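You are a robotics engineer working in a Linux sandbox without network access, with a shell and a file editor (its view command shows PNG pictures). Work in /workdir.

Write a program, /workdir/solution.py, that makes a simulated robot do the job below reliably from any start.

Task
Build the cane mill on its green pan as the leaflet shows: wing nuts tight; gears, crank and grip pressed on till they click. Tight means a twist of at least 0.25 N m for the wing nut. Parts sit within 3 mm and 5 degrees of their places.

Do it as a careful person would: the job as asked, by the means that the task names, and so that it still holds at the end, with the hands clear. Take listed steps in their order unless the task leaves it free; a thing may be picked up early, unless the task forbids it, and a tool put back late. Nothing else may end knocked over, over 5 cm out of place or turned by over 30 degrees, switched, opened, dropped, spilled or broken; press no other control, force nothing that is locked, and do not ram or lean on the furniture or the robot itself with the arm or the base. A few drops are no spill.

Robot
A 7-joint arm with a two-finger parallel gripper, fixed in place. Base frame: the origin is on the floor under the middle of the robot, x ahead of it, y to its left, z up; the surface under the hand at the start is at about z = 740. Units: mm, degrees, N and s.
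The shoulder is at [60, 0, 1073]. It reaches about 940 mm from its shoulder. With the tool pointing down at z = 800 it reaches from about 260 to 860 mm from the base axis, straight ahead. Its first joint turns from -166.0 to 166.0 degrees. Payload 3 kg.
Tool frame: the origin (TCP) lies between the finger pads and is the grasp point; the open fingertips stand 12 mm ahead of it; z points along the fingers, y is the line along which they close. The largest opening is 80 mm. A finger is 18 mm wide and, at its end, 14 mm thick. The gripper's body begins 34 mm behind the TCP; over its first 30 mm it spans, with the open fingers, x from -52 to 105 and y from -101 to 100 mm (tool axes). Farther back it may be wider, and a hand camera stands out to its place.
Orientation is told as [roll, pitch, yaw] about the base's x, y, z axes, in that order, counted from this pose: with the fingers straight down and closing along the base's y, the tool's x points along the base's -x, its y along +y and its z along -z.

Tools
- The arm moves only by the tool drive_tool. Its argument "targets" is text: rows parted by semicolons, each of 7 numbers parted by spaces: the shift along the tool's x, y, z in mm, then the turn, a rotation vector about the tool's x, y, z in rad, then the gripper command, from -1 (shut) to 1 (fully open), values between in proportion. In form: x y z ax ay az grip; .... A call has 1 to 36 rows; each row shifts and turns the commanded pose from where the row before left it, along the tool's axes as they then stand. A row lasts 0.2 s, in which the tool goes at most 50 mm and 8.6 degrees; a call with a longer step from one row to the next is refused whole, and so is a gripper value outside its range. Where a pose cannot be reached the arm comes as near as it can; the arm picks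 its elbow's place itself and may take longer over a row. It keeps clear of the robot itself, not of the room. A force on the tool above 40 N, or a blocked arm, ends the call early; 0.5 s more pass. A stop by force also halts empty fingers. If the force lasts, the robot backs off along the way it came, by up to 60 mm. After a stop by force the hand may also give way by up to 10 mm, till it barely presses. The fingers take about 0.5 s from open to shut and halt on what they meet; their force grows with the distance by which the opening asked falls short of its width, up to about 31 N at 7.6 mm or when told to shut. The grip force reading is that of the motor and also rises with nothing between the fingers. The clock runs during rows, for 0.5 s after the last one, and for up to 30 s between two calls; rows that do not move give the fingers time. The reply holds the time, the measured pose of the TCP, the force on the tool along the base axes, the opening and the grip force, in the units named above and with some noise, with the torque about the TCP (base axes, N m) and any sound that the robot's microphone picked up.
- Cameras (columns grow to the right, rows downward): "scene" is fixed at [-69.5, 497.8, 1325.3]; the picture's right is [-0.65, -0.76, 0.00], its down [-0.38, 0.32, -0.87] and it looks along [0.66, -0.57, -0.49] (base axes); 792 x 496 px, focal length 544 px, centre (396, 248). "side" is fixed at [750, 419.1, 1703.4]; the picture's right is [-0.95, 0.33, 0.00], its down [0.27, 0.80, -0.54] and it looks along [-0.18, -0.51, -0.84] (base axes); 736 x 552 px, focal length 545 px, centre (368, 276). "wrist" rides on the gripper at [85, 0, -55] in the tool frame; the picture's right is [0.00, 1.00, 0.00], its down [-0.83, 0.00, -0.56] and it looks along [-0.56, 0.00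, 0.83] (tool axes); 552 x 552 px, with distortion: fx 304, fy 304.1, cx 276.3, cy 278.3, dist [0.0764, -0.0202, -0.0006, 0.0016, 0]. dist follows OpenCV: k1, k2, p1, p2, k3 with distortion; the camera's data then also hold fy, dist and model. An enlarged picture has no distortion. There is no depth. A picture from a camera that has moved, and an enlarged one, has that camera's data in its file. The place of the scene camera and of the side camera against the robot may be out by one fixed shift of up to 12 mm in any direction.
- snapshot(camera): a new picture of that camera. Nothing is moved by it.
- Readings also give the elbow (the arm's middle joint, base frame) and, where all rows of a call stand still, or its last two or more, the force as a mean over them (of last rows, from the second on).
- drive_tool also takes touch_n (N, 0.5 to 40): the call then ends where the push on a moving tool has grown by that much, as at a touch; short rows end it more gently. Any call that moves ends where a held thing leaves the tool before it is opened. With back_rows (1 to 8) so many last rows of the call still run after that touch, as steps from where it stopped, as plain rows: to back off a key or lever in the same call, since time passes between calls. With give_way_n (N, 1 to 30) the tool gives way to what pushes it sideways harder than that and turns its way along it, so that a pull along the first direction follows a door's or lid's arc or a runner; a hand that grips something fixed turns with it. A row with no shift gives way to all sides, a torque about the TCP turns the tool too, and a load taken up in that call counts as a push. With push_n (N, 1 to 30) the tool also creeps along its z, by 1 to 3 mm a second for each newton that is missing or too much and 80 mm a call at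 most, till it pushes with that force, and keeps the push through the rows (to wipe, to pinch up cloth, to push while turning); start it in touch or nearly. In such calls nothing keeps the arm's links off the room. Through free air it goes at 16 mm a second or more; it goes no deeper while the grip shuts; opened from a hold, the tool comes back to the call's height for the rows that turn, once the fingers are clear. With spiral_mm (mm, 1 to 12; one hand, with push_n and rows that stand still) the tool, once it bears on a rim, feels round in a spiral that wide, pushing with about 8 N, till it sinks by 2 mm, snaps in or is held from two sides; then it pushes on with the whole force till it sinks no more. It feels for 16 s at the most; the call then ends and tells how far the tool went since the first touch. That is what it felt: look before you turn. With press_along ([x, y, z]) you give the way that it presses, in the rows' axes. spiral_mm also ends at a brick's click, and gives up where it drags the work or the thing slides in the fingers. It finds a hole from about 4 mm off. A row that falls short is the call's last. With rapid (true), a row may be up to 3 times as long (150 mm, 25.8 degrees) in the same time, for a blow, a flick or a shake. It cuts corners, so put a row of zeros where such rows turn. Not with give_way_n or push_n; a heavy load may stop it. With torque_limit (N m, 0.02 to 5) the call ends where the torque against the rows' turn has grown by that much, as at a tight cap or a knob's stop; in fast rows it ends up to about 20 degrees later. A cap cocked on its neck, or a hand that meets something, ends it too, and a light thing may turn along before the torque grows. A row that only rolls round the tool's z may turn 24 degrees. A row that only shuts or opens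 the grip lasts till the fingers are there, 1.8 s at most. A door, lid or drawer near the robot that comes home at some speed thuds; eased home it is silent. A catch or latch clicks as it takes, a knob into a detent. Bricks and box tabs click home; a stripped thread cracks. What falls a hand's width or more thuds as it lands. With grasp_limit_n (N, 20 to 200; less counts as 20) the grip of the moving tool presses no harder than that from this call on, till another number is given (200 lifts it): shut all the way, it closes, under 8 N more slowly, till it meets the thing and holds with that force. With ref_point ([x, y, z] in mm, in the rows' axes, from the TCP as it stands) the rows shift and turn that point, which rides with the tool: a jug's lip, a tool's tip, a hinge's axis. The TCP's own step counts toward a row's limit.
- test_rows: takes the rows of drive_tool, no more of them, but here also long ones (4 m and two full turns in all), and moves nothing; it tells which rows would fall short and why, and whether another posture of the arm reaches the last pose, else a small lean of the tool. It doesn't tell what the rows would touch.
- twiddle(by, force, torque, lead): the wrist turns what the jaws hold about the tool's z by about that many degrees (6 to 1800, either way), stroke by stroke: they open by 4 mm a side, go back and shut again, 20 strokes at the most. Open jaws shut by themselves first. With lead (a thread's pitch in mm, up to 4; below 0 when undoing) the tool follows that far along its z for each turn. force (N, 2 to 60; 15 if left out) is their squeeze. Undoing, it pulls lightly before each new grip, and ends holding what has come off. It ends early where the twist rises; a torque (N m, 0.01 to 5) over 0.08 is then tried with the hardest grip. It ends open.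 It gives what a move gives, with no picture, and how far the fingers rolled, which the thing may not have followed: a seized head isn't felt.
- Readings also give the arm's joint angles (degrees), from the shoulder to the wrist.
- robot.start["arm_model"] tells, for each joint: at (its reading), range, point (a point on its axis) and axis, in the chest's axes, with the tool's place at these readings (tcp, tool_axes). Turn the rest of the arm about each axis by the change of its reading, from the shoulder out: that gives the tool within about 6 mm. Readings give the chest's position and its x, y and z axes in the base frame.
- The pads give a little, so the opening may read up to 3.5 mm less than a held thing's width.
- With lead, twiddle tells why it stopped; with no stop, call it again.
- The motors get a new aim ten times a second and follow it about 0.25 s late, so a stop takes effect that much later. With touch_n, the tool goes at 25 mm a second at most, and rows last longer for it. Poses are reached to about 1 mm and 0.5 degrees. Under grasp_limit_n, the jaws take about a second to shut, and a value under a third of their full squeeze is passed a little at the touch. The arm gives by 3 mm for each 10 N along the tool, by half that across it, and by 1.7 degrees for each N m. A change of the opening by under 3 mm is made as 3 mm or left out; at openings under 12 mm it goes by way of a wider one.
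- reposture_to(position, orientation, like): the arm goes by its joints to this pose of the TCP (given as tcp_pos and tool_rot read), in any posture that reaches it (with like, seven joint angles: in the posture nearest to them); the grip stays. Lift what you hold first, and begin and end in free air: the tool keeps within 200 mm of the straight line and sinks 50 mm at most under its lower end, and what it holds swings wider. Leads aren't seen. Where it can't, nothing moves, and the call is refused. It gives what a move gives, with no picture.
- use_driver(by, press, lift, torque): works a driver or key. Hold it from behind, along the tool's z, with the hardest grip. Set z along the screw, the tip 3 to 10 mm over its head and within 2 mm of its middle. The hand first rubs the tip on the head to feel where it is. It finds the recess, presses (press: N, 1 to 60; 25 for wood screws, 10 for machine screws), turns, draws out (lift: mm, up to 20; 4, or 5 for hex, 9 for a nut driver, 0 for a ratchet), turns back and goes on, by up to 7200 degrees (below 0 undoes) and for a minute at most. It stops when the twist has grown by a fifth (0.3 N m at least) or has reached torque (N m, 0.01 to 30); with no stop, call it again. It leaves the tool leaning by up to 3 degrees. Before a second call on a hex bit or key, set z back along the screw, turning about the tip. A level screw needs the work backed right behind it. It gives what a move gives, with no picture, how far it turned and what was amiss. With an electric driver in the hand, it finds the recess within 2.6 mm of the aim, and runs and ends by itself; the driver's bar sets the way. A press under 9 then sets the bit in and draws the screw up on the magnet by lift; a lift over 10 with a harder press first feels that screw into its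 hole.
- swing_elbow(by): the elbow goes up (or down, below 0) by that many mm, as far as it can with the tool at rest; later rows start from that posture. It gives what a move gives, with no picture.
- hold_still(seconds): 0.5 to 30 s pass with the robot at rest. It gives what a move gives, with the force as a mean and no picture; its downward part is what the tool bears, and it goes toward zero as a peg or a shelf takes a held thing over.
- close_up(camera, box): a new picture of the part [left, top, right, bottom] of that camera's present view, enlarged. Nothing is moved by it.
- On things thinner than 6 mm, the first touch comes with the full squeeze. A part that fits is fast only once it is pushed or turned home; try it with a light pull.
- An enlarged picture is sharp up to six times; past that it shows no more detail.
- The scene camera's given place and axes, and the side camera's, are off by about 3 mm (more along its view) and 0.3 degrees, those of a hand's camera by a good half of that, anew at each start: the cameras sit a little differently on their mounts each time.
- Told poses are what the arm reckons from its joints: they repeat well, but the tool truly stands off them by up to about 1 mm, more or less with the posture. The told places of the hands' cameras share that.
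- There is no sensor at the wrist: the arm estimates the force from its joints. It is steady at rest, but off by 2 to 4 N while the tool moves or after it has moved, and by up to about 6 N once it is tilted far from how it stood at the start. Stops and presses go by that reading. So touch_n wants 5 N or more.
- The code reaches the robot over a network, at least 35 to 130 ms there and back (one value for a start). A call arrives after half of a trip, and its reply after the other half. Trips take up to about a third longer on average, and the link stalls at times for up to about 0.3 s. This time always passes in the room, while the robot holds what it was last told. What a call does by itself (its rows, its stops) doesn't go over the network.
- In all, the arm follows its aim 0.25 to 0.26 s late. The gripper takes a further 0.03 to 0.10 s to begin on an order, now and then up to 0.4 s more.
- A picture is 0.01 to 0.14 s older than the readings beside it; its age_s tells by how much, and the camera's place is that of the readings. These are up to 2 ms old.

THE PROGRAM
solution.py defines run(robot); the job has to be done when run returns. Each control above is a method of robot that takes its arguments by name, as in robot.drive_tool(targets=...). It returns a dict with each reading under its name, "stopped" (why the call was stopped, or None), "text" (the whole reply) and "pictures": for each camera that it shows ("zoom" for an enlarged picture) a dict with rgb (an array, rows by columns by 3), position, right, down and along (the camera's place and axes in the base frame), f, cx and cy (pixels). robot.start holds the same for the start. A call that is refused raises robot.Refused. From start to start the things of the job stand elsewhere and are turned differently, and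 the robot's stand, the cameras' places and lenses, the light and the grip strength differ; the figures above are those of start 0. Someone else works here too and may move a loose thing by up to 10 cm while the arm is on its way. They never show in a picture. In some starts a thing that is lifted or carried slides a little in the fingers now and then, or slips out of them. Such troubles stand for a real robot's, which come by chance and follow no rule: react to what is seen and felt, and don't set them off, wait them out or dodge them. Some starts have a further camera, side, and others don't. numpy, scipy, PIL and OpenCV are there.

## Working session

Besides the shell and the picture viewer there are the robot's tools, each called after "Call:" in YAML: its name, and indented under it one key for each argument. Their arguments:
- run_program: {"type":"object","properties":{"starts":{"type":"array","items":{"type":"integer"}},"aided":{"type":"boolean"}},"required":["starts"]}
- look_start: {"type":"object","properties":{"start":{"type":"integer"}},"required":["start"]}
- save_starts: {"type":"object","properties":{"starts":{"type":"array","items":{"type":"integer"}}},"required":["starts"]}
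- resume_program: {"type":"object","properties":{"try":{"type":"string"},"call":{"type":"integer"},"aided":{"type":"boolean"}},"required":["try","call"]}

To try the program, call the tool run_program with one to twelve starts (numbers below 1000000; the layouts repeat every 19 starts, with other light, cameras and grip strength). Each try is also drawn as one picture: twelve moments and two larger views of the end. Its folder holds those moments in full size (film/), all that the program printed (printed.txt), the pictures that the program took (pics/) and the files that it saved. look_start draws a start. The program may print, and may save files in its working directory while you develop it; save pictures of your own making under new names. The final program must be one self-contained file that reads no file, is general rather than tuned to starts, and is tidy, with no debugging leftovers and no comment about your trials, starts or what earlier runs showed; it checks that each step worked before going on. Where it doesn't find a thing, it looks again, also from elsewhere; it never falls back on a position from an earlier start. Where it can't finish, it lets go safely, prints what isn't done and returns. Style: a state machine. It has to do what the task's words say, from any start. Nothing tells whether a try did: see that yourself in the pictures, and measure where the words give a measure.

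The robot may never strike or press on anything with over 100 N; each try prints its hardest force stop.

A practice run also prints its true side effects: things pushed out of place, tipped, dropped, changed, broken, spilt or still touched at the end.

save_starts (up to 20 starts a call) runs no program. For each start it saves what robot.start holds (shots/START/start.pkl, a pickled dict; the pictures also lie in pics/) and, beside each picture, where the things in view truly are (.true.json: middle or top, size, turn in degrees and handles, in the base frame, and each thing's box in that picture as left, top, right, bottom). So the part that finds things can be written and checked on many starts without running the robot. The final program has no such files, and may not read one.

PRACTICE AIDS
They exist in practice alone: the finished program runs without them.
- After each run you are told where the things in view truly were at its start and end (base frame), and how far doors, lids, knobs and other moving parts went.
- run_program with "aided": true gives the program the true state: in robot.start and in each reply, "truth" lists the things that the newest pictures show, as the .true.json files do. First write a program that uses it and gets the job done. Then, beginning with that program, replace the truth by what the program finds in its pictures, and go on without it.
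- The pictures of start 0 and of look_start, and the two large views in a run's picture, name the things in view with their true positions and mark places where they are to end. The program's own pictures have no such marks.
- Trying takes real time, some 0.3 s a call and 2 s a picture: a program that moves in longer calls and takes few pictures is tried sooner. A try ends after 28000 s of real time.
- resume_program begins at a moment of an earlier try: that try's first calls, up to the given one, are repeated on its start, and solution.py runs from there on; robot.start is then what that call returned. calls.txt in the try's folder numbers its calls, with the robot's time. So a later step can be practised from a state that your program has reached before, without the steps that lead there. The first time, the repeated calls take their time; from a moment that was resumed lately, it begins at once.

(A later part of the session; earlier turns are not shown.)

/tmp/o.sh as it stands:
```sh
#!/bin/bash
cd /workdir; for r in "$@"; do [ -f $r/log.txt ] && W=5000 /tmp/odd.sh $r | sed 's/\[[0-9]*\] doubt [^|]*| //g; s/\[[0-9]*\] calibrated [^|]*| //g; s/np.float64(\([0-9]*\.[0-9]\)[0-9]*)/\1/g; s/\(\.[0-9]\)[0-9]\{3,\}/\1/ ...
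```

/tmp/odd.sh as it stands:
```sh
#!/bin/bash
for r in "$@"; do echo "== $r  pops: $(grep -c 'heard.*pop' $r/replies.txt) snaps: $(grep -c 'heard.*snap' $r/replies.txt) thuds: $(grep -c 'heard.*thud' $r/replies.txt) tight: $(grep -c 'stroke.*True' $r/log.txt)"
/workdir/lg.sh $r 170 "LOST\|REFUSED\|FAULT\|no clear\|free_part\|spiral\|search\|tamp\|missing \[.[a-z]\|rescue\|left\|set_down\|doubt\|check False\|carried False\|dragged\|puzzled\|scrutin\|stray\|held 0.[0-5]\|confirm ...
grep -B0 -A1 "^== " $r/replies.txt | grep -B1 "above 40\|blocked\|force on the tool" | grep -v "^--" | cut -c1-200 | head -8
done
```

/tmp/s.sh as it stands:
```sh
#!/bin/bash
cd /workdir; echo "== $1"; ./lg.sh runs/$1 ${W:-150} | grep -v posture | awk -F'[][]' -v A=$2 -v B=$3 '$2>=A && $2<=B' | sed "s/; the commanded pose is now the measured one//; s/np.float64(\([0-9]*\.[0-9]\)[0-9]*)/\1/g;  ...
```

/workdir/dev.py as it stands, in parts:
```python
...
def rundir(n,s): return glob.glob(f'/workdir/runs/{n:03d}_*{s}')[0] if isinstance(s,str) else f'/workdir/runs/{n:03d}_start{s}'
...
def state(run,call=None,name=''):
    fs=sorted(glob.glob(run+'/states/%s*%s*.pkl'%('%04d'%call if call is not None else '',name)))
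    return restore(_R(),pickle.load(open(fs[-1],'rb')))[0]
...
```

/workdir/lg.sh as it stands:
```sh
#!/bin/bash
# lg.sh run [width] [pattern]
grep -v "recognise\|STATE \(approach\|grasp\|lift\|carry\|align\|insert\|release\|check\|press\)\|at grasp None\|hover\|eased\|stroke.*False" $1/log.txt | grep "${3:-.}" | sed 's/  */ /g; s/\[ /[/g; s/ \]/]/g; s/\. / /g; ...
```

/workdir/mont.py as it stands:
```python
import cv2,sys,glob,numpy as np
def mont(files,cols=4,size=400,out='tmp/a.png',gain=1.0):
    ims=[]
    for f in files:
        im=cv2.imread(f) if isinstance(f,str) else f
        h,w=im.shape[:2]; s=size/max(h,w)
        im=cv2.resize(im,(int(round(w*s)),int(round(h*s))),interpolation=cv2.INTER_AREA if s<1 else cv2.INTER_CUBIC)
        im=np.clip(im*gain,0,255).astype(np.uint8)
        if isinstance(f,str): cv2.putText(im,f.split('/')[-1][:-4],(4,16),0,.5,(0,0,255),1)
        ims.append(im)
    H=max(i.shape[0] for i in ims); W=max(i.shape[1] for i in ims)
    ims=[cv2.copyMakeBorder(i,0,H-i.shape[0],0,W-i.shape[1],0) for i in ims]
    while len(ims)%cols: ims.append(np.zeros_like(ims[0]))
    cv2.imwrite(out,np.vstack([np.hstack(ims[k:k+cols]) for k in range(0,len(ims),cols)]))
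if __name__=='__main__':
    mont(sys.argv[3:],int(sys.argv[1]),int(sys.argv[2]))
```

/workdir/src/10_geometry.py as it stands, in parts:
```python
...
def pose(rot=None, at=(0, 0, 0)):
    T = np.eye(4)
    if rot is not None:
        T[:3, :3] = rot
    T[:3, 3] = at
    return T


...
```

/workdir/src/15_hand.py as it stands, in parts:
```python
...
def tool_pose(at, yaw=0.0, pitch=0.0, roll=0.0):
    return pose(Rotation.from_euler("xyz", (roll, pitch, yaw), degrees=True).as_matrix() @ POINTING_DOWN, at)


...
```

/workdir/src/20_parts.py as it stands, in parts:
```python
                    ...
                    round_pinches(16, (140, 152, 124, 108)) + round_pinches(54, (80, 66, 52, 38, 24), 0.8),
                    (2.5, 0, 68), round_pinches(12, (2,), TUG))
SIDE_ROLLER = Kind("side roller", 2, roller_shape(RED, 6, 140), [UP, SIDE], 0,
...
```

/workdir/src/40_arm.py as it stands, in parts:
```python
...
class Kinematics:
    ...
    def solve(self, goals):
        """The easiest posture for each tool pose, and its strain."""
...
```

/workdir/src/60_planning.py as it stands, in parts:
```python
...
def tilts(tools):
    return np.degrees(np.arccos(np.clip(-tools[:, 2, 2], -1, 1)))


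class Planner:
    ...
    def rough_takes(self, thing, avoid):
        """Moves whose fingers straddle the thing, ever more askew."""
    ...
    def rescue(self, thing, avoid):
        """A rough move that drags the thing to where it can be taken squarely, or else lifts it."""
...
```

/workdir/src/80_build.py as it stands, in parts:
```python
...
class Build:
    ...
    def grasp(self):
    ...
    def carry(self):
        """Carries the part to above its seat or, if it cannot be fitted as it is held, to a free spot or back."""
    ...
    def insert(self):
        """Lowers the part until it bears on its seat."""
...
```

```bash
cd /workdir; W=170 /tmp/s.sh 036_start70 100 400 | head -120; W=700 /tmp/o.sh runs/036_start{60,52,67,69,71,72,73,74,75}
```

```text
== 036_start70
[101] held 0.82 [0.4 0.2 -0.3] [0.2 -0.1 -0.6]
[103] carried False True tilt [0.5] 0.0 stopped in row 4: the held thing left the tool
[103] recover drive roller
[103] LOST stopped in row 4: the held thing left the tool 0.0 [495.9 205.2 898.4]
[105] search drive roller
[109] missing []
[109] begin_step drive roller
[109] review drive roller
[111] confirm strainer 0.93 0 [0.3 -0.4 -0.2] 0.07
[111] holes 0.41 1.0
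[111] begin_step drive roller
[111] locate_seat drive roller
[111] choose drive roller
[116] confirm drive roller 0.41 0 [-0.9 0.2 -0.1] 0.48
[118] confirm drive roller 0.5 0 [1.3 -0.1 0.5] 1.94
[127] scrutinised drive roller 0.35 0.8 (2.9, 26.84)
[127] move 4.85 True grasp at [-2.5 -0.7 81.5] w 54 tilt [26.7] at [446.4 -43.2 773.3]
[131] confirm drive roller 0.88 0 [0.4 0.4 -0.1] 0.14
[135] width 54.0 54 32.1 [-1 0.3 -0.1]
[137] held 0.88 [0.2 -0.1 0] [0 -0.1 -0.3]
[141] carried True True tilt [59.9] 54.0 None
[142] held 0.83 [0.3 -0.1 0.3] [0.1 -0.7 -0.1]
[147] held 0.84 [0.1 0.1 0] [-0.1 -0.1 -0.2]
[147] inserted stopped in row 6: 0.48 0.38 0.35 [-1.3 -0.2 -0.2] [0 0 0.1] []
[150] confirm drive roller 0.84 0 [0.1 0.1 0.1] 1.36
[150] check True 0.33 0.06 0.17 False
[150] begin_step drive roller
[150] locate_seat side roller
[150] choose side roller
[154] confirm side roller 0.87 0 [3.1 0.2 -0.1] 0.19
[155] move 9.88 False grasp at [-2.9 0 51.2] w 54 tilt [14.9] at [763.9 402.7 766.6]
[159] confirm side roller 0.91 0 [0.2 0.2 0.5] 0.14
[163] width 53.6 54 31.6 [0.1 0 0.1]
[165] held 0.92 [0.2 0.2 0.2] [0.1 -0.1 1.2]
[169] carried True False tilt [15.1] 53.6 None
[169] set_down side roller
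[170] held 0.9 [0 0.1 -5.2] [-0.2 1.3 0.1]
[172] set down stopped in row 5: 0.62 [0.2 0.6 -2.8]
[172] leave side roller
[174] watch side roller
[177] confirm side roller 0.83 0 [0.1 -0.9 -0.2] 0.17
[177] watched True 0 90.0 [90.16, 0.29]
[177] choose side roller
[179] confirm side roller 0.84 0 [-0.3 0.2 0] 0.03
[180] move 3.9 True grasp at [-2.1 0 128.1] w 12 tilt [45.2] at [353.2 -421.6 766.7]
[183] confirm side roller 0.83 0 [0.8 -0.2 0.4] 0.07
[187] width 11.5 12 32.1 [-1.6 0.5 1.8]
[189] held 0.88 [1 0.6 -11.3] [-0.2 -11.2 -0.5]
[190] carried False True tilt [45.5] 0.0 stopped in row 7: the held thing left the tool
[190] recover side roller
[190] LOST stopped in row 7: the held thing left the tool 0.0 [364.4 -431.6 1080.7]
[192] search side roller
[195] missing []
[195] choose side roller
[197] confirm side roller 0.85 0 [1 0.2 0.3] 0.07
[198] move 4.35 True grasp at [-2.1 0 128.1] w 12 tilt [44.9] at [327.1 -386 767.1]
[202] confirm side roller 0.8 0 [0.3 0.5 0.3] 0.27
[206] width 11.5 12 32.4 [-0.7 -0.5 1.8]
[208] held 0.87 [-0.5 0.4 -8.5] [-0.1 -8.1 -0.4]
[214] carried True True tilt [36.8] 11.5 None
[215] held 0.85 [-2.9 -1.2 0.4] [-0.1 -3.4 -0.1]
[220] held 0.88 [0.2 0.2 0] [0.1 0.1 0.2]
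[220] inserted stopped in row 6: 0.45 0.46 0.04 [-1.1 -0.1 -3.2] [0 -0.2 0.2] []
[223] confirm side roller 0.88 0 [0.3 0 0.8] 0.09
[223] check True 0.38 0.84 0.05 False
[223] begin_step side roller
[223] locate_seat side roller
[223] choose side roller
[225] confirm side roller 0.86 0 [2.5 -0.7 0.8] 0.52
[226] move 1.36 True grasp at [-1.4 -0.4 128.6] w 12 tilt [30] at [817 457.1 810.3]
[230] confirm side roller 0.87 0 [0.1 0.1 -0.1] 2.09
[234] width 11.9 12 31.9 [-1.3 -0.3 0.3]
[235] recover side roller
[235] LOST stopped in row 7: the held thing left the tool 0.0 [817.8 457.3 839.1]
[237] search side roller
[241] missing []
[241] choose side roller
[243] confirm side roller 0.88 0 [-0.6 0.7 0.2] 0.1
[244] improvise side roller
[244] begin_step side roller
[244] locate_seat side roller
[244] choose side roller
[246] confirm side roller 0.87 0 [0 -0.2 -0.1] 0.03
[247] improvise side roller
[247] begin_step side roller
[247] locate_seat side roller
[247] choose side roller
[249] confirm side roller 0.88 0 [-0.1 0 -0.1] 0.0
[250] improvise side roller
[250] begin_step side roller
[250] locate_seat side roller
[250] choose side roller
[252] confirm side roller 0.88 0 [0 0 0] 0.01
[253] improvise side roller
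[253] begin_step side roller
[253] locate_seat side roller
[253] choose side roller
[255] confirm side roller 0.88 0 [0 0 0] 0.01
[256] improvise side roller
[256] begin_step side roller
[256] locate_seat side roller
[256] choose side roller
[258] confirm side roller 0.88 0 [0 0 0] 0.0
[259] improvise side roller
[259] begin_step side roller
[259] locate_seat side roller
[259] choose side roller
[261] confirm side roller 0.88 0 [0 0 0] 0.02
[262] improvise side roller
[262] begin_step side roller
[262] locate_seat side roller
[262] choose side roller
[264] confirm side roller 0.87 0 [0 0 0] 0.02
[265] improvise side roller
[265] begin_step side roller
[265] locate_seat side roller
[265] choose side roller
[267] confirm side roller 0.87 0 [0 0 0] 0.02
[268] improvise side roller
== runs/036_start60  pops: 0 snaps: 5 thuds: 0 tight: 2
[377] free_part wing nut | [585] set_down crank | [599] c crank 0.03 | [601] c crank 0.0 | [603] c crank 0.03 | [603] search crank | [615] scrutinised crank 0.74 0.74 (0.0, 0.1) | 
== runs/036_start52  pops: 0 snaps: 5 thuds: 3 tight: 2
[166] LOST slip 0.0 [770.1 31.2 1075.9] | [168] search side roller | [186] no clear route -2.4 | [272] LOST slip 0.0 [703.2 -519.6 771.6] | [274] search bridge | [545] LOST slip 0.0 [474.3 -235.2 968.1] | [547] search brass gear | [571] carried False True tilt [0.8] 0.0 the held thing left the tool | [571] LOST the held thing left the tool 0.0 [464 -228.6 774.4] | [573] search brass gear | [696] set_down crank | [717] LOST slip 0.0 [480.6 -208 991] | [719] search crank | [762] rescue grasp at [-10.2 -2.2 29.1] span 61.88 tilt [47.4] drag [-120 0 0] | [770] at grasp stopped in row 4 | [772] dragged None [1.7 1.4 0] | [790] set_down grip | 
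== runs/036_start67  pops: 0 snaps: 5 thuds: 0 tight: 2
[180] set_down side roller | [285] LOST slip 0.0 [703.4 -333 816.3] | [287] search bridge | [663] set_down crank | [720] set_down grip | 
== runs/036_start69  pops: 0 snaps: 5 thuds: 0 tight: 2
[72] stray 3 [546.4 215.2 762.8] | [78] puzzled sleeve 0.82 [546.9 206.6 800.1] 27.92 3 [548 212.5 793.7] | [165] set_down side roller | [661] set_down crank | [715] set_down grip | 
== runs/036_start71  pops: 0 snaps: 5 thuds: 0 tight: 2
[592] set_down crank | [633] rescue grasp at [-10.8 -2.2 29.2] span 61.88 tilt [47.4] drag [-120 0 0] | [643] dragged None [0.9 4 -0.9] | [662] set_down grip | 
== runs/036_start72  pops: 0 snaps: 5 thuds: 0 tight: 2
== runs/036_start73  pops: 0 snaps: 5 thuds: 0 tight: 2
[59] left sleeve [191.2 764.3 789.2] | [73] search strainer | [397] free_part wing nut | [619] set_down crank | [641] set_down crank | 
== runs/036_start74  pops: 0 snaps: 5 thuds: 0 tight: 2
[122] no clear route -1.87 | [157] set_down side roller | [304] free_part wing nut | [311] free_part wing nut | [312] spiral | [627] set_down crank | [688] set_down grip | 
== runs/036_start75  pops: 0 snaps: 5 thuds: 1 tight: 2
[244] LOST slip 35.7 [724 -458.2 979.6] | [246] search bridge | [607] set_down crank | [672] free_part grip | [679] free_part grip | [680] spiral | 
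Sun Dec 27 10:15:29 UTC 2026
```

View /workdir/runs/036_start70/film.png

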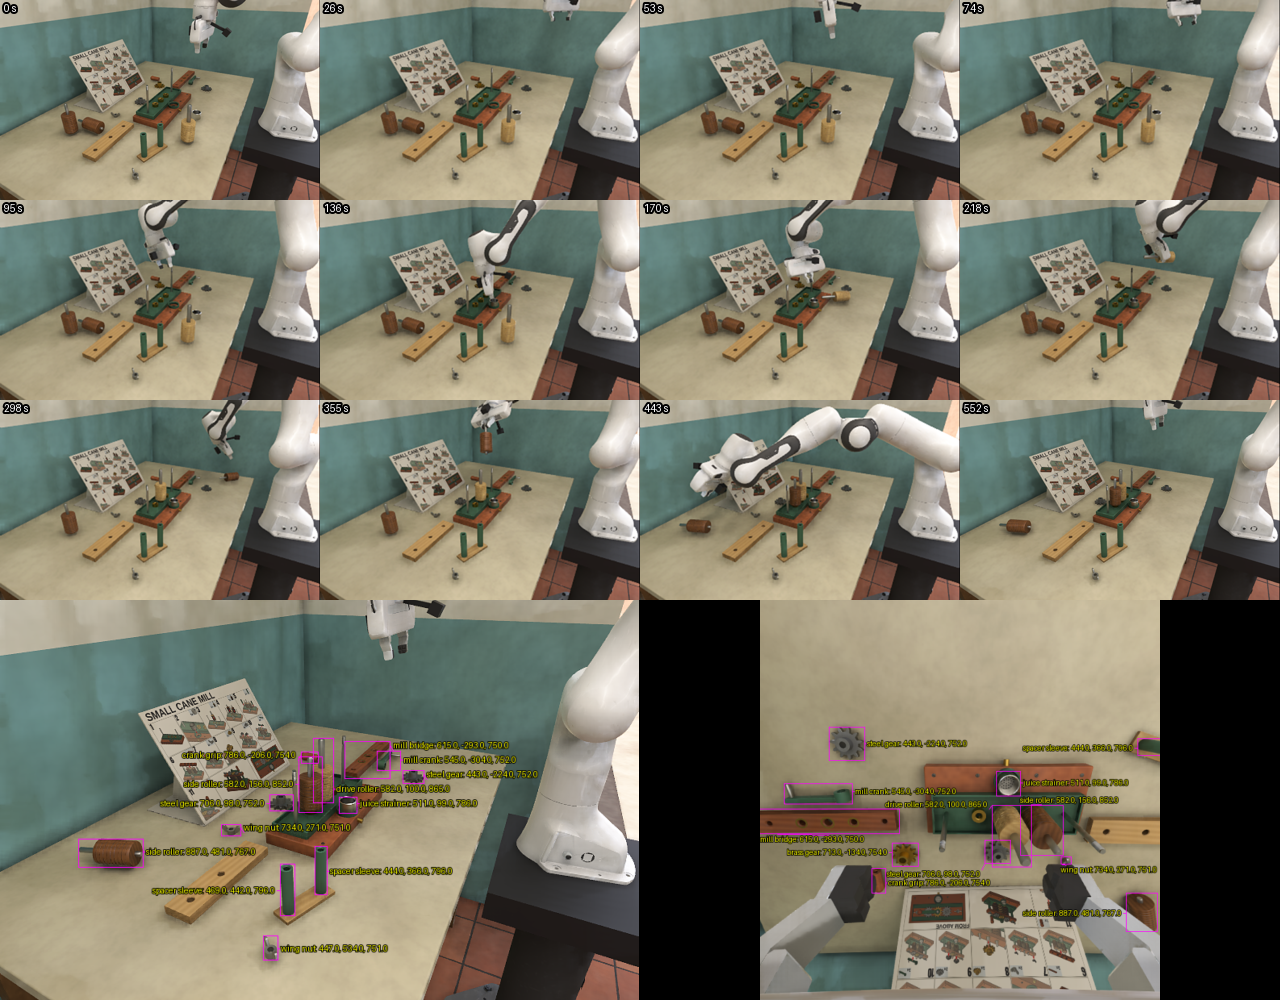

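```bash
cd /workdir; sed -n 95,217p src/10_geometry.py; cat src/40_arm.py; cat /tmp/c.py; grep -n "^def " dev.py; ls runs/036_start70/states | tail -60 | head -20
```

```text
def circle(r, z, x=0.0, y=0.0, n=32):
    a = np.arange(n) * 2 * np.pi / n
    return np.column_stack([x + r * np.cos(a), y + r * np.sin(a), np.full(n, float(z))])


class Solid:
    """A convex body stretched over rings of corners that run anticlockwise."""

    def __init__(self, colour, rings, place=np.eye(4), outline=True):
        self.colour, self.outline = colour, outline
        self.rings = v = carry(place, np.array(rings, float))
        w = np.roll(v, -1, 1)
        sides = unit(np.cross(w[:-1] + w[1:] - v[:-1] - v[1:], v[1:] + w[1:] - v[:-1] - w[:-1]))
        cap = np.broadcast_to(place[:3, 2], (1,) + v.shape[1:])
        faces = np.concatenate([-cap, sides, cap])
        rims = np.stack([v, w, faces[:-1], faces[1:]], 2)
        seams = np.stack([v[:-1], v[1:], np.roll(sides, 1, 1), sides], 2)
        self.edges = np.concatenate([rims.reshape(-1, 4, 3), seams.reshape(-1, 4, 3)])
        self.normals = np.vstack([sides.reshape(-1, 3), -cap[0, :1], cap[0, :1]])
        self.corners = v.reshape(-1, 3)
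        self.offsets = (self.corners @ self.normals.T).max(0)

    def distance(self, points):
        return (points @ self.normals.T - self.offsets).max(-1)

    def skin(self, spacing):
        """Points spread over the surface."""
        v, middle = self.rings, self.rings.mean(1, keepdims=True)
        rings = [middle[0] + 0 * v[0], *v, middle[-1] + 0 * v[-1]]
        points = []
        for a, b in zip(rings[:-1], rings[1:]):
            for t in np.linspace(0, 1, int(np.linalg.norm(b - a, axis=1).max() / spacing) + 2):
                ring = a + t * (b - a)
                step = np.roll(ring, -1, 0) - ring
                s = np.linspace(0, 1, int(np.linalg.norm(step, axis=1).max() / spacing) + 2)
                points.append((ring + s[:, None, None] * step).reshape(-1, 3))
        points = np.vstack(points)
        return points[np.unique(np.round(points / (0.7 * spacing)), axis=0, return_index=True)[1]]


def lathe(colour, profile, x=0.0, y=0.0, n=32, **more):
    return Solid(colour, [circle(r, z, x, y, n) for r, z in profile], **more)


def prism(colour, polygon, z0, z1, **more):
    return Solid(colour, [[(x, y, z) for x, y in polygon] for z in (z0, z1)], **more)


def block(colour, x0, x1, y0, y1, z0, z1, **more):
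    return prism(colour, [(x0, y0), (x1, y0), (x1, y1), (x0, y1)], z0, z1, **more)


def rim(r, z, x=0.0, y=0.0, facing=1.0):
    """The edge of a hole or a mark on a level face."""
    v = circle(r, z, x, y)
    normal = np.broadcast_to(facing * Z, v.shape)
    return np.stack([v, np.roll(v, -1, 0), normal, normal], 1)


class Shape:
    """A rigid thing made of convex solids, with the edges that a picture can show of it."""

    def __init__(self, solids, rims=(), spacing=2.0):
        self.solids = solids
        self.normals = np.vstack([s.normals for s in solids]).astype(np.float32)
        self.offsets = np.concatenate([s.offsets for s in solids]).astype(np.float32)
        self.starts = np.cumsum([0] + [len(s.offsets) for s in solids[:-1]])
        self.corners = np.vstack([s.corners for s in solids])
        low, high = self.corners.min(0), self.corners.max(0)
        self.middle, self.size = (low + high) / 2, high - low
        self.box = np.array(list(itertools.product(*zip(low, high))))
        self.radius = np.linalg.norm(self.corners - self.middle, axis=1).max()
        found = [self._sample(s.edges, spacing, s) for s in solids if s.outline]
        found += [self._sample(r, spacing, None) for r in rims]
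        if found:
            self.points, self.tangents, self.left, self.right, self.sharp = (
                np.concatenate(column) for column in zip(*found))
        self._skins = {}

    def _sample(self, edges, spacing, solid):
        count = (np.linalg.norm(edges[:, 1] - edges[:, 0], axis=1) / spacing + 0.863).astype(int)
        count = np.maximum(count, 1)
        a, b, left, right = np.repeat(edges, count, 0).transpose(1, 0, 2)
        t = np.concatenate([(np.arange(n) + 0.5) / n for n in count])
        points = a + t[:, None] * (b - a)
        keep = np.ones(len(points), bool)
        for other in self.solids:
            if solid is not None and other is not solid and other.colour == solid.colour:
                keep &= other.distance(points) > 0.05
        sharp = (np.sum(left * right, 1) < 0.75) | (solid is None)
        return points[keep], unit(b - a)[keep], left[keep], right[keep], sharp[keep]

    def skin(self, spacing):
        if spacing not in self._skins:
            self._skins[spacing] = np.vstack([s.skin(spacing) for s in self.solids])
        return self._skins[spacing]

    def distance(self, points):
        """Distance of points from the shape: never too large, below 0 inside."""
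        planes = points.astype(np.float32) @ self.normals.T - self.offsets
        return np.maximum.reduceat(planes, self.starts, 1).min(1)

    def hides(self, points, eye):
        """Which of the points lie behind the shape, seen from the eye."""
        rays = eye - points
        t = np.clip(np.sum((self.middle - points) * rays, 1) / np.sum(rays * rays, 1), 0, 1)
        near = np.linalg.norm(points + t[:, None] * rays - self.middle, axis=1) < self.radius
        hidden = np.zeros(len(points), bool)
        if near.any():
            a = points[near].astype(np.float32) @ self.normals.T - self.offsets + 0.25
            b = rays[near].astype(np.float32) @ self.normals.T
            t = -a / np.where(np.abs(b) < 1e-6, 1e-6, b)
            enter = np.maximum.reduceat(np.where(b <= -1e-6, t, 0), self.starts, 1)
            leave = np.minimum.reduceat(np.where(b > -1e-6, t, 1), self.starts, 1)
            hidden[near] = (np.maximum(enter, 0) < np.minimum(leave, 1)).any(1)
        return hidden

    def contour(self, eye):
        """Indices of the edge points that face the eye as a corner or an outline."""
        rays = unit(eye - self.points)
        left, right = np.sum(self.left * rays, 1), np.sum(self.right * rays, 1)
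        return np.flatnonzero(np.where(self.sharp, np.maximum(left, right) > 0.03, left * right < 0))


# ---------------------------------------------------------------- the arm

class Kinematics:
    """The arm's joints, worked for many poses at once."""

    def __init__(self, start):
        model = start["arm_model"]
        chest = pose(np.array(start["chest axes"], float).T, start["chest position"])
        self.rest = np.radians(model["at"])
        self.low, self.high = np.radians(model["range"]).T
        self.points = carry(chest, model["point"])
        self.axes = unit(np.array(model["axis"]) @ chest[:3, :3].T)
        self.tool = chest @ pose(np.array(model["tool_axes"]).T, model["tcp"])

    def forward(self, q):
        """The points and axes of the joints, and the tool's pose."""
        R, p = np.tile(np.eye(3), (len(q), 1, 1)), np.zeros((len(q), 3))
        points, axes = [], []
        for point, axis, by in zip(self.points, self.axes, (q - self.rest).T):
            points.append(R @ point + p)
            axes.append(R @ axis)
            K = np.cross(np.eye(3), axis)
            R = R @ (np.eye(3) + np.sin(by)[:, None, None] * K + (1 - np.cos(by))[:, None, None] * (K @ K))
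            p = points[-1] - R @ point
        T = np.tile(np.eye(4), (len(q), 1, 1))
        T[:, :3, :3], T[:, :3, 3] = R @ self.tool[:3, :3], R @ self.tool[:3, 3] + p
        return np.stack(points, 1), np.stack(axes, 1), T

    def _converge(self, goals, q, pull, rounds=40):
        """Joint angles near q for the goals, whether they reach them, and how freely the tool moves there."""
        q, lever = q.copy(), 200.0
        middle, half = (self.low + self.high)[:6] / 2, (self.high - self.low)[:6] / 2
        for i in range(rounds):
            points, axes, T = self.forward(q)
            pointing = T[:, :3, 2]
            error = np.hstack([goals[:, :3, 3] - T[:, :3, 3], lever * (goals[:, :3, 2] - pointing)])
            J = np.concatenate([np.cross(axes, T[:, None, :3, 3] - points),
                                lever * np.cross(axes, pointing[:, None])], 2)[:, :6]
            normal = J @ J.transpose(0, 2, 1)
            drift = -0.4 * ((q[:, :6] - middle) / half) ** 9 - q[:, :6] * (0, 0, 0.3, 0, 0.05, 0)
            drift *= pull * (i < rounds - 10)
            left = error - np.einsum("nij,ni->nj", J, drift)
            damping = (20 + 0.1 * np.sum(error ** 2, 1))[:, None, None] * np.eye(6)
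            step = drift + np.linalg.solve(normal + damping, J @ left[..., None])[..., 0]
            q[:, :6] = np.clip(q[:, :6] + np.clip(step, -0.3, 0.3), self.low[:6], self.high[:6])
        roll = np.arctan2(np.sum(goals[:, :3, 0] * T[:, :3, 1], 1), np.sum(goals[:, :3, 0] * T[:, :3, 0], 1))
        centre = (self.low[6] + self.high[6]) / 2
        q[:, 6] = centre + (q[:, 6] + roll - centre + np.pi) % (2 * np.pi) - np.pi
        return q, np.linalg.norm(error, axis=1) < 1.0, np.sqrt(np.abs(np.linalg.eigvalsh(normal)[:, 1]))

    def _strain(self, q, reached, freedom):
        """How awkward each posture is; infinite where it is of no use."""
        margin = np.degrees(np.minimum(q - self.low, self.high - q)).min(1)
        strain = (np.abs(q[:, 2]) + 0.3 * np.abs(q[:, 4]) + np.maximum(0, 20 - margin) / 10
                  + np.maximum(0, 70 - freedom) / 25)
        return np.where(reached & (margin > 4) & (q[:, 3] > math.radians(31)), strain, np.inf)

    def solve(self, goals):
        """The easiest posture for each tool pose, and its strain."""
        goals = np.asarray(goals).reshape(-1, 4, 4)
        seeds = np.radians([[0, 20, 0, 105, 0, 55, 0], [-20, 20, 30, 105, 70, 60, 0], [20, 20, -30, 105, -70, 60, 0]])
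        q = np.tile(seeds, (len(goals), 1))
        q[:, 0] += np.repeat(np.arctan2(goals[:, 1, 3], goals[:, 0, 3] - self.points[0, 0]), len(seeds))
        q, reached, freedom = self._converge(np.repeat(goals, len(seeds), 0), q, 1.0)
        strain = self._strain(q, reached, freedom).reshape(len(goals), -1)
        best = strain.argmin(1)
        return q[np.arange(len(goals)) * len(seeds) + best], strain.min(1)

    @staticmethod
    def track(postures, coarseness=1):
        """The postures passed on the way through the given ones, in steps that move the hand only a little."""
        track = [postures[0][None]]
        for a, b in zip(postures[:-1], postures[1:]):
            count = int(np.abs((b - a) * (900, 900, 600, 600, 400, 400, 330)).sum() / (20 * coarseness)) + 2
            track.append(a + np.linspace(0, 1, count)[1:, None] * (b - a))
        return np.vstack(track)

    def follow(self, goals, q, leap=1.2):
        """The postures that the arm passes into from q on a short straight way, and their strain."""
        after, reached, freedom = self._converge(np.asarray(goals).reshape(-1, 4, 4), q, 0.2, 24)
        return after, self._strain(after, reached & (np.abs(after - q).max(1) < leap), freedom)


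class Arm:
    """The robot's controls, worked in poses, and what it last read."""

    def __init__(self, robot):
        self.robot = robot
        self.kinematics = Kinematics(robot.start)
        self.correction = np.eye(4)
        self.asked, self.sounds = OPEN, ""
        self._read(robot.start)
        self.lens = robot.start["pictures"]["wrist"]
        self.mount = inverse(self.tool) @ Picture(self.lens).told

    def _read(self, reply, aim=None):
        self.reply, self.stopped = reply, reply.get("stopped")
        self.tool = tool_pose(reply["tcp_pos"], *reply["tool_rot"][::-1])
        self.posture = np.radians(reply["joint angles"])
        self.opening = reply["grip_width"]
        self.sounds += f" {reply.get('heard', '')}"
        self.force, self.torque = np.array(reply["contact_force"]), np.array(reply["ft_torque"])
        distance, degrees = (np.inf, np.inf) if aim is None or self.stopped else gap(aim, self.tool)
        self.aim = aim if distance < 1.3 and degrees < 0.8 else self.tool
        return distance < 4 and degrees < 2

    @property
    def clicked(self):
        """Whether something has clicked home, and not popped off again, since the sounds were cleared."""
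        return self.sounds.rfind("snap") > self.sounds.rfind("pop")

    def _drive(self, poses, **options):
        """Runs one row for each pose; tells whether the tool got to the last."""
        steps = [unscrew(inverse(a) @ b) for a, b in zip([self.aim] + poses[:-1], poses)]
        rows = "; ".join(" ".join(f"{v:.4f}" for v in (*step, self.asked / 40 - 1)) for step in steps)
        return self._read(self.robot.drive_tool(targets=rows, **options), poses[-1])

    def line(self, goal, speed=150.0, **options):
        """Moves the tool straight to the goal (speed in mm/s); tells whether it got there."""
        distance, degrees = gap(self.aim, goal)
        count = int(max(distance / (0.2 * speed), degrees / 8)) + 1
        start, spin = self.aim, unscrew(inverse(self.aim) @ goal)[3:]
        poses = [pose((start @ screw(np.r_[0, 0, 0, t * spin]))[:3, :3], (1 - t) * start[:3, 3] + t * goal[:3, 3])
                 for t in np.arange(1, count + 1) / count]
        return all(self._drive(poses[i:i + 36], **options) for i in range(0, count, 36))

    def roll(self, degrees, pace=20.0, sink=0.0, **options):
        """Turns the tool about its own axis (pace in degrees a row); tells whether it got all the way."""
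        count = math.ceil(abs(degrees) / pace)
        return self._drive([self.aim @ turn(Z, t * degrees) @ shift(0, 0, t * sink)
                            for t in np.arange(1, count + 1) / count], **options)

    def stay(self, rows=2, **options):
        return self._drive([self.aim] * rows, **options)

    def grip(self, opening):
        self.asked = float(np.clip(opening, 0, OPEN))
        self.stay(1)

    def repose(self, goal, posture):
        """Takes the tool along the way on which the joints turn evenly to the posture; tells whether it got there."""
        fine, way = self.kinematics.forward(self.kinematics.track([self.posture, posture], 0.3))[2], [self.aim]
        for T, following in zip(fine, [*fine[1:], goal]):
            distance, degrees = gap(way[-1], following)
            if distance > 44 or degrees > 8:
                way.append(T)
        way.append(goal)
        arrived = all(self._drive(way[i:i + 36]) for i in range(1, len(way), 36))
        if self.stopped or arrived and np.abs(self.posture - posture).max() < math.radians(10):
            return arrived
        log("  posture", arrived, np.degrees(self.posture), np.degrees(posture), gap(self.tool, goal))
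        angles = Rotation.from_matrix(goal[:3, :3] @ POINTING_DOWN).as_euler("xyz", degrees=True)
        try:
            return self._read(self.robot.reposture_to(position=goal[:3, 3].tolist(), orientation=angles.tolist(),
                                                      like=np.degrees(posture).tolist()), goal)
        except self.robot.Refused:
            return arrived

    def photo(self, points=None):
        """A picture from the hand's camera: all it sees, or enlarged around the points.

        The camera's place is reckoned from the tool's, so that what is seen and where the hand goes agree.
        """
        size = self.lens["rgb"].shape[0]
        corner, side = np.zeros(2), size
        if points is not None:
            local = carry(inverse(self.tool @ self.mount), points)
            flat = np.clip(local[:, :2] / np.maximum(local[:, 2:], 5), -1, 1)
            spread = np.sum(flat ** 2, 1, keepdims=True)
            flat *= 1 + self.lens["dist"][0] * spread + self.lens["dist"][1] * spread ** 2
            pixels = np.clip(flat * self.lens["f"] + (self.lens["cx"], self.lens["cy"]), 0, size)
            side = int(np.clip(np.ptp(pixels, axis=0).max() * 1.15 + 24, size / 6, size))
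            corner = np.clip((pixels.min(0) + pixels.max(0) - side) / 2, 0, size - side)
        reply = self.robot.close_up(camera="wrist", box=[int(v) for v in (*corner, *(corner + side))])
        data = dict(reply["pictures"]["zoom"], position=(self.tool @ self.mount)[:3, 3])
        return Picture(data, self.tool, self.opening, self.correction)
import sys; sys.path.insert(0,'/workdir')
from dev import *
NAMES={'side roller':SIDE_ROLLER,'drive roller':DRIVE_ROLLER,'spacer sleeve':SLEEVE,'mill bridge':BRIDGE,'juice strainer':STRAINER,'wing nut':NUT,'brass gear':BRASS_GEAR,'steel gear':STEEL_GEAR,'mill crank':CRANK,'crank grip':GRIP,'peg board':BOARD,'roller rack':RACK}
def data(n): return pickle.load(open(f'runs/00{8 if n<10 else 9}_start{n}/out.pkl','rb'))
STARTS=[n for n in range(19) if n!=5]
def truthfit(t,p):
    k=NAMES[t['name']]; c=t['centre']; lying=t['tilt']>45
    rests=[k.rests[0]] if not lying else (k.rests[1:3] if k is CRANK else [k.rests[1]])
    yaws=[t['yaw']] if not lying else [t['yaw']+a for a in (0,90,180,270)]
    if not lying and k.fold==11: yaws=[t['yaw']+a for a in (0,8,16,24)]
    z=748 if k is SLEEVE else 740
    if lying and k is not CRANK: yaws=range(0,360,20)
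    return max((fit(k.shape,shift(c[0],c[1],z)@turn(Z,y)@R,[p],ON_TABLE,(5,3,1.5)) for R in rests for y in yaws),key=lambda a:a[1])
def chroma(rgb):
    f=cv2.GaussianBlur(rgb.astype(np.float32),(0,0),1.2)+4
    l=np.log(f); return np.dstack([l[...,0]-l[...,1],l[...,2]-l[...,1],l[...,1]])
if __name__=='__main__':
  res={}; S={}
  for n in STARTS:
    truth,out=data(n)
    w=[o for o in out if o[0]=='wide'][2]; c=chroma(w[1]['rgb']); tint=np.median(c[70:230,100:450].reshape(-1,3),0)
    line=[]
    for tag,z,tool,t in out:
        if tag!='zoom': continue
        p=Picture(z); T,sc=truthfit(t,p); k=NAMES[t['name']]; res[n,t['name'],tuple(t['centre'])]=(T,sc)
        line.append('%s %.2f'%(k.name[:8],sc))
        if sc<.55: continue
        c=chroma(p.rgb)-tint
        m=cv2.erode(p.silhouette(k.shape,T,k.colour),np.ones((7,7),np.uint8))>0
        S.setdefault(k.name,[]).append(c[m][::37])
        m2=cv2.dilate(p.silhouette(k.shape,T),np.ones((61,61),np.uint8))-cv2.dilate(p.silhouette(k.shape,T),np.ones((11,11),np.uint8))>0
        S.setdefault('table',[]).append(c[m2][::301])
    print(n,tint,min(line,key=lambda s:s[-4:]),np.round(np.mean([float(s[-4:]) for s in line]),2))
  pickle.dump((res,S),open('tmp/col.pkl','wb'))
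  ims=[]
  for name,v in S.items():
    v=np.vstack(v); H,_,_=np.histogram2d(v[:,1],v[:,0],bins=(150,150),range=((-2,1),(-1.5,1.5)))
    im=cv2.applyColorMap((255*(H/H.max())**.35).astype(np.uint8),cv2.COLORMAP_INFERNO); im=cv2.resize(im,(450,450),interpolation=cv2.INTER_NEAREST)
    for g in np.arange(-2,1.6,.5):
        cv2.line(im,(int((g+1.5)*150),0),(int((g+1.5)*150),450),(90,90,90) if g else (0,200,0),1); cv2.line(im,(0,int((g+2)*150)),(450,int((g+2)*150)),(90,90,90) if g else (0,200,0),1)
    cv2.putText(im,name,(5,20),0,.7,(255,255,255),2); ims.append(im)
    print(name,np.percentile(v,[10,50,90],axis=0).T.round(2).tolist())
  mont(ims,5,380)
6:def load(f,corr=None):
9:def overlay(p,items,hiders=(),im=None,s=1):
19:def paramfit(build,params,free,obs,iters=(3,2,1.5,1,1),fixcam=False,corr=np.eye(4),slack=None):
52:def log(*a): print(*[round(float(x),2) if isinstance(x,(float,np.floating)) else x for x in a])
53:def rundir(n,s): return glob.glob(f'/workdir/runs/{n:03d}_*{s}')[0] if isinstance(s,str) else f'/workdir/runs/{n:03d}_start{s}'
54:def pic(run,call,corr=None):
63:def state(run,call=None,name=''):
67:def reply_tool(run,call):
75:def shot(run,call,b):
81:def before(run,call):
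84:def truth(run,call):
0250_improvise.pkl
0250_locate_seat.pkl
0253_begin_step.pkl
0253_choose.pkl
0253_improvise.pkl
0253_locate_seat.pkl
0256_begin_step.pkl
0256_choose.pkl
0256_improvise.pkl
0256_locate_seat.pkl
0259_begin_step.pkl
0259_choose.pkl
0259_improvise.pkl
0259_locate_seat.pkl
0262_begin_step.pkl
0262_choose.pkl
0262_improvise.pkl
0262_locate_seat.pkl
0265_begin_step.pkl
0265_choose.pkl
```

```bash
cd /workdir; sed -n 52,95p dev.py; cat > /tmp/a.py <<'P'
import sys; sys.path.insert(0,'/tmp'); from c import *
b=state(rundir(36,70),250,'improvise')
b=b[0] if isinstance(b,tuple) else b
t=b.thing; k=b.arm.kinematics
print(t.pose.round(2)); print(k.points.round(1), np.degrees(k.low).round(1), np.degrees(k.high).round(1))
S=k.points[1]
for z in (0,2,12,52,92,140):
    p=carry(t.pose,z*Z); print(z,p.round(),np.linalg.norm((p-S)[:2]).round(),np.linalg.norm(p-S).round())
# max reach at z=767 vs tilt
for tilt in range(20,100,5):
    rs=np.arange(780,960,2.0)
    tools=np.array([tool_pose((S[0]+r,0,767),0,tilt) for r in rs]); 
    tools2=np.array([tool_pose((S[0]+r,0,767),0,-tilt) for r in rs]); 
    out=[]
    for T in (tools,tools2):
        q,s=k.solve(T); ok=np.isfinite(s)
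        out.append((rs[ok].max(), np.degrees(q[ok][-1]).round()) if ok.any() else None)
    print(tilt,out, tools[0][:3,2].round(2))
P
python3 /tmp/a.py
```

```text
def log(*a): print(*[round(float(x),2) if isinstance(x,(float,np.floating)) else x for x in a])
def rundir(n,s): return glob.glob(f'/workdir/runs/{n:03d}_*{s}')[0] if isinstance(s,str) else f'/workdir/runs/{n:03d}_start{s}'
def pic(run,call,corr=None):
    calls=[int(l.split()[1]) for l in open(run+'/replies.txt') if l.startswith('==') and 'close_up' in l]
    files=sorted(glob.glob(run+'/pics/*_zoom.png'),key=lambda f:int(f.split('/')[-1].split('_')[0]))
    calls=calls[-len(files):]
    return load(files[calls.index(call)],corr)
KIND={k.name:k for k in KINDS}

class _R:
    start=None; Refused=Exception
def state(run,call=None,name=''):
    fs=sorted(glob.glob(run+'/states/%s*%s*.pkl'%('%04d'%call if call is not None else '',name)))
    return restore(_R(),pickle.load(open(fs[-1],'rb')))[0]
import re as _re
def reply_tool(run,call):
    best=None
    for t in open(run+'/replies.txt').read().split('\n== '):
        t=t.lstrip('= ')
        if int(t.split()[0])>=call: break
        m=_re.search(r'tcp_pos: (\[.*?\])\ntool_rot: (\[.*?\])',t)
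        if m: best=(eval(m[1]),eval(m[2]),float(_re.search(r'grip_width: ([\d.]+)',t)[1]))
    return tool_pose(best[0],*best[1][::-1]),best[2]
def shot(run,call,b):
    """the picture as the program had it"""
    p=pic(run,call,b.arm.correction); p.tool,p.opening=reply_tool(run,call)
    if 'position=(self.tool' in open(run+'/solution.py').read():
        p.told[:3,3]=(p.tool@b.arm.mount)[:3,3]; p.camera=p.told@b.arm.correction
    return p
def before(run,call):
    fs=[f for f in sorted(glob.glob(run+'/states/*.pkl')) if int(f.split('/')[-1][:4])<call]
    return restore(_R(),pickle.load(open(fs[-1],'rb')))[0]
def truth(run,call):
    f=open(run+'/truth.pkl','rb'); out=None
    try:
        while 1:
            n,t=pickle.load(f)
            if n>call: break
            out=t
    except EOFError: pass
    return out if isinstance(out,list) else out.get('things',out)
[[ -0.    -0.36   0.93 820.55]
 [ -0.     0.93   0.36 455.91]
 [ -1.     0.    -0.   766.92]
 [  0.     0.     0.     1.  ]]
[[  60.     0.  1072.8]
 [  60.     0.  1072.8]
 [-116.7  -42.9 1331.2]
 [ -51.2  -26.5 1378.7]
 [ 316.1   63.9 1273.2]
 [ 316.1   63.9 1273.2]
 [ 401.6   84.9 1166.2]] [-164.  -99. -164.    6. -164.  -33. -209.] [164.  99. 164. 174. 164. 179. 119.]
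0 [821. 456. 767.] 887.0 938.0
2 [822. 457. 767.] 889.0 940.0
12 [832. 460. 767.] 899.0 949.0
52 [869. 474. 767.] 938.0 987.0
92 [907. 489. 767.] 977.0 1024.0
140 [951. 506. 767.] 1025.0 1070.0
20 [None, (np.float64(858.0), array([ 0., 84., -0., 32.,  0., 44.,  0.]))] [-0.34  0.   -0.94]
25 [None, (np.float64(868.0), array([ 0., 84., -0., 34.,  0., 37.,  0.]))] [-0.42  0.   -0.91]
30 [None, (np.float64(876.0), array([ 0., 84., -0., 36.,  0., 30.,  0.]))] [-0.5   0.   -0.87]
35 [None, (np.float64(884.0), array([ 0., 87., -0., 34.,  0., 25.,  0.]))] [-0.57  0.   -0.82]
40 [None, (np.float64(888.0), array([ 0., 87., -0., 36.,  0., 17., -0.]))] [-0.64  0.   -0.77]
45 [None, (np.float64(892.0), array([ 0., 90., -0., 32.,  0., 12., -0.]))] [-0.71  0.   -0.71]
50 [None, (np.float64(892.0), array([ 0., 91., -0., 33.,  0.,  5., -0.]))] [-0.77  0.   -0.64]
55 [None, (np.float64(890.0), array([ 0., 93., -0., 33.,  0., -1., -0.]))] [-0.82  0.   -0.57]
60 [None, (np.float64(884.0), array([-0., 93.,  0., 36.,  0., -9., -0.]))] [-0.87  0.   -0.5 ]
65 [None, (np.float64(876.0), array([ -0.,  94.,  -0.,  37.,  -0., -17.,   0.]))] [-0.91  0.   -0.42]
70 [None, (np.float64(864.0), array([ -0.,  94.,  -0.,  41.,  -0., -25.,   0.]))] [-0.94  0.   -0.34]
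75 [None, None] [-0.97  0.   -0.26]
80 [None, None] [-0.98  0.   -0.17]
85 [None, (np.float64(886.0), array([  15.,   92.,  -38.,   35., -157.,   25., -161.]))] [-1.    0.   -0.09]
90 [None, (np.float64(890.0), array([  13.,   94.,  -38.,   33., -154.,   30., -164.]))] [-1.  0. -0.]
95 [None, (np.float64(890.0), array([  14.,   94.,  -37.,   35., -152.,   37., -166.]))] [-1.    0.    0.09]
```

```bash
cd /workdir; cat src/15_hand.py; sed -n 1,94p src/10_geometry.py
```

```text
# ---------------------------------------------------------------- the hand

POINTING_DOWN = np.diag([-1.0, 1.0, -1.0])
OPEN = 80.0
PAD_MIDDLE = 3.0

# Boxes (x0, x1, y0, y1, z0, z1) in the tool frame, mirrored in y; a finger's y counts from its pad.
BODY_BOXES = np.array([(-19, 19, -101, 101, -45, -34), (-22, 22, -103, 103, -90, -45),
                       (-32, 32, -103, 103, -155, -88), (-55, -28, -18, 18, -130, -43),
                       (72, 109, -15, 15, -130, -47), (30, 80, -8, 8, -130, -65),
                       (-46, 46, -46, 46, -290, -105)], np.float32)
FINGER_BOXES = np.array([(-6.5, 6.5, 0, 15, 9, 12), (-9, 9, 0, 15, -6, 9.5), (-10, 10, 7, 21, -15, -6),
                         (-10.5, 10.5, 11, 27, -34, -15)], np.float32)

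# Balls around the forearm and the wrist: (distance back along the forearm, offset along the wrist's axis, radius).
FOREARM = np.array([(0, -15, 58), (0, 45, 55), (0, 95, 56), (65, 85, 54), (130, 60, 58), (190, 25, 64), (260, 0, 66)])


def tool_pose(at, yaw=0.0, pitch=0.0, roll=0.0):
    return pose(Rotation.from_euler("xyz", (roll, pitch, yaw), degrees=True).as_matrix() @ POINTING_DOWN, at)


def box_distance(points, boxes):
    """Distance of each point from the nearest box."""
    outside = np.maximum(np.maximum(boxes[:, ::2] - points[:, None], points[:, None] - boxes[:, 1::2]), 0)
    return np.sqrt(np.einsum("ijk,ijk->ij", outside, outside).min(1))


def hand_clearance(tools, widths, play, points, far=30.0):
    """Room (up to far) between the points and, at each tool pose, the hand's body and its fingers.

    The fingers move between the widths and an opening that is wider by play.
    """
    body, fingers = np.full((2, len(tools)), far)
    boxes = FINGER_BOXES + np.float32([0, 0, 0, play / 2, 0, 0])
    points = points.astype(np.float32)
    for first in range(0, len(tools), 64):
        some = tools[first:first + 64].astype(np.float32)
        local = points @ some[:, :3, :3] - some[:, None, :3, 3] @ some[:, :3, :3]
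        x, y, z = local[..., 0], np.abs(local[..., 1]), local[..., 2]
        i, j = np.nonzero((x > -55 - far) & (x < 109 + far) & (y < 103 + far) & (z < far - 34))
        np.minimum.at(body, first + i, box_distance(local[i, j], BODY_BOXES))
        i, j = np.nonzero((np.abs(x) < 11 + far) & (y < 67 + far) & (z > -34 - far) & (z < 12 + far))
        beside = np.column_stack([x[i, j], y[i, j] - widths[first + i] / 2, z[i, j]])
        np.minimum.at(fingers, first + i, box_distance(beside, boxes))
    return body, fingers


def hand_height(tools, openings):
    """Height of the lowest corner of the hand's body, and of its fingers, at each tool pose."""
    up = tools[:, 2, :3]

    def lowest(boxes, up):
        return np.minimum(up[:, None] * boxes[:, ::2], up[:, None] * boxes[:, 1::2]).sum(2).min(1)

    lower = np.column_stack([up[:, 0], -np.abs(up[:, 1]), up[:, 2]])
    return (tools[:, 2, 3] + lowest(BODY_BOXES, up),
            tools[:, 2, 3] + lowest(FINGER_BOXES, lower) + lower[:, 1] * openings / 2)


@functools.lru_cache(None)
def hand_shape(opening):
    """The fingers, a little enlarged, and the front of the hand, as they hide things from its camera."""
    boxes = FINGER_BOXES + (-1, 1, opening / 2 - 0.5, opening / 2 + 1, -1, 1)
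    return Shape([block(OTHER, *box, place=turn(Z, side), outline=False) for box in boxes for side in (0, 180)]
                 + [block(OTHER, -17, 17, -101, 101, -45, -34.5, outline=False)])
"""Builds the small cane mill on its green pan, in the order of the leaflet.

Poses are 4 x 4 matrices; units are mm, degrees, N and s.
"""
import collections
import functools
import itertools
import math

import cv2
import numpy as np
from scipy.spatial import cKDTree
from scipy.spatial.transform import Rotation

TABLE_Z = 740.0
X, Y, Z = np.eye(3)


# ---------------------------------------------------------------- poses

def pose(rot=None, at=(0, 0, 0)):
    T = np.eye(4)
    if rot is not None:
        T[:3, :3] = rot
    T[:3, 3] = at
    return T


def shift(x, y, z):
    return pose(at=(x, y, z))


def turn(axis, degrees):
    return pose(Rotation.from_rotvec(np.asarray(axis) * math.radians(degrees)).as_matrix())


def screw(v):
    """Pose from a shift (mm) and a rotation vector (rad)."""
    return pose(Rotation.from_rotvec(v[3:]).as_matrix(), v[:3])


def unscrew(T):
    return np.r_[T[:3, 3], Rotation.from_matrix(T[:3, :3]).as_rotvec()]


def inverse(T):
    return pose(T[:3, :3].T, -T[:3, :3].T @ T[:3, 3])


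def carry(T, points):
    return np.asarray(points) @ T[:3, :3].T + T[:3, 3]


def unit(v):
    v = np.asarray(v, float)
    return v / np.maximum(np.linalg.norm(v, axis=-1, keepdims=True), 1e-9)


def heading(v):
    return math.degrees(math.atan2(v[1], v[0]))


def wrap(degrees, period=360.0):
    return (degrees + period / 2) % period - period / 2


def angle(a, b):
    return math.degrees(math.acos(np.clip(unit(a) @ unit(b), -1, 1)))


def raised(T, dz):
    return shift(0, 0, dz) @ T


def about(point, T):
    """The turn T, made about a point instead of the origin."""
    return pose(at=point) @ T @ pose(at=-np.asarray(point))


def swing(a, b):
    """The least turn that takes direction a to direction b."""
    return turn(unit(np.cross(a, b)), angle(a, b))


def gap(A, B):
    """Distance and angle between two poses."""
    v = unscrew(inverse(A) @ B)
    return np.linalg.norm(v[:3]), math.degrees(np.linalg.norm(v[3:]))


# ---------------------------------------------------------------- shapes

TABLE, RED, PALE, GREEN, BRASS, GREY, OTHER = range(7)
```

```bash
cd /workdir; sed -i 's/round_pinches(12, (2,), TUG)/round_pinches(12, (2, 0, -3), TUG)/' src/20_parts.py; sed -i 's/caught = np.where((np.abs(x) < 8) \& (z < 5), y, 0)/caught = np.where((np.abs(x) < 8) \& (z < 7.5), y, 0)/' src/60_planning.py; head -5 dev.py; ./build.sh exp/devlog.py exp/full.py; cat > /tmp/a.py <<'P'
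import sys,time; sys.path.insert(0,'/tmp'); from c import *
b=state(rundir(36,70),250,'improvise')
t=b.thing
t0=time.time()
for m in itertools.islice(b.planner.rough_takes(t,[]),6): print(round(m.cost,2),m.grasp[:3,3].round(1),tilts((t.pose@m.grasp)[None]).round(),round(m.span,1))
m=b.planner.rescue(t,[]); print(time.time()-t0)
print(m and (m.grasp[:3,3].round(1), m.drag))
P
python3 /tmp/a.py
```

```text
"""dev helpers: load src modules into one namespace, draw overlays"""
import glob,json,pickle,sys,time
exec(compile(''.join(open(f).read() for f in sorted(glob.glob('/workdir/src/*.py'))+['/workdir/exp/devlog.py']),'solution_src','exec'))
from mont import mont
np.set_printoptions(precision=2,suppress=True,linewidth=180)
2.76 [-2.1  0.  -5.1] [45.] 12.0
2.86 [-2.4 -0.  -4.8] [37.] 12.0
2.94 [-2.1  0.  -2.1] [45.] 52.0
2.69 [-2.4 -0.4 -4.8] [38.] 53.8
2.78 [-2.1 -0.4 -2.1] [45.] 55.9
3.28 [-2.4  0.4 -4.8] [38.] 53.8
2.4607255458831787
(array([-2.1,  0. , -5.1]), array([[  1.  ,   0.  ,   0.  , -56.38],
       [  0.  ,   1.  ,   0.  , -20.52],
       [  0.  ,   0.  ,   1.  ,   0.  ],
       [  0.  ,   0.  ,   0.  ,   1.  ]]))
```

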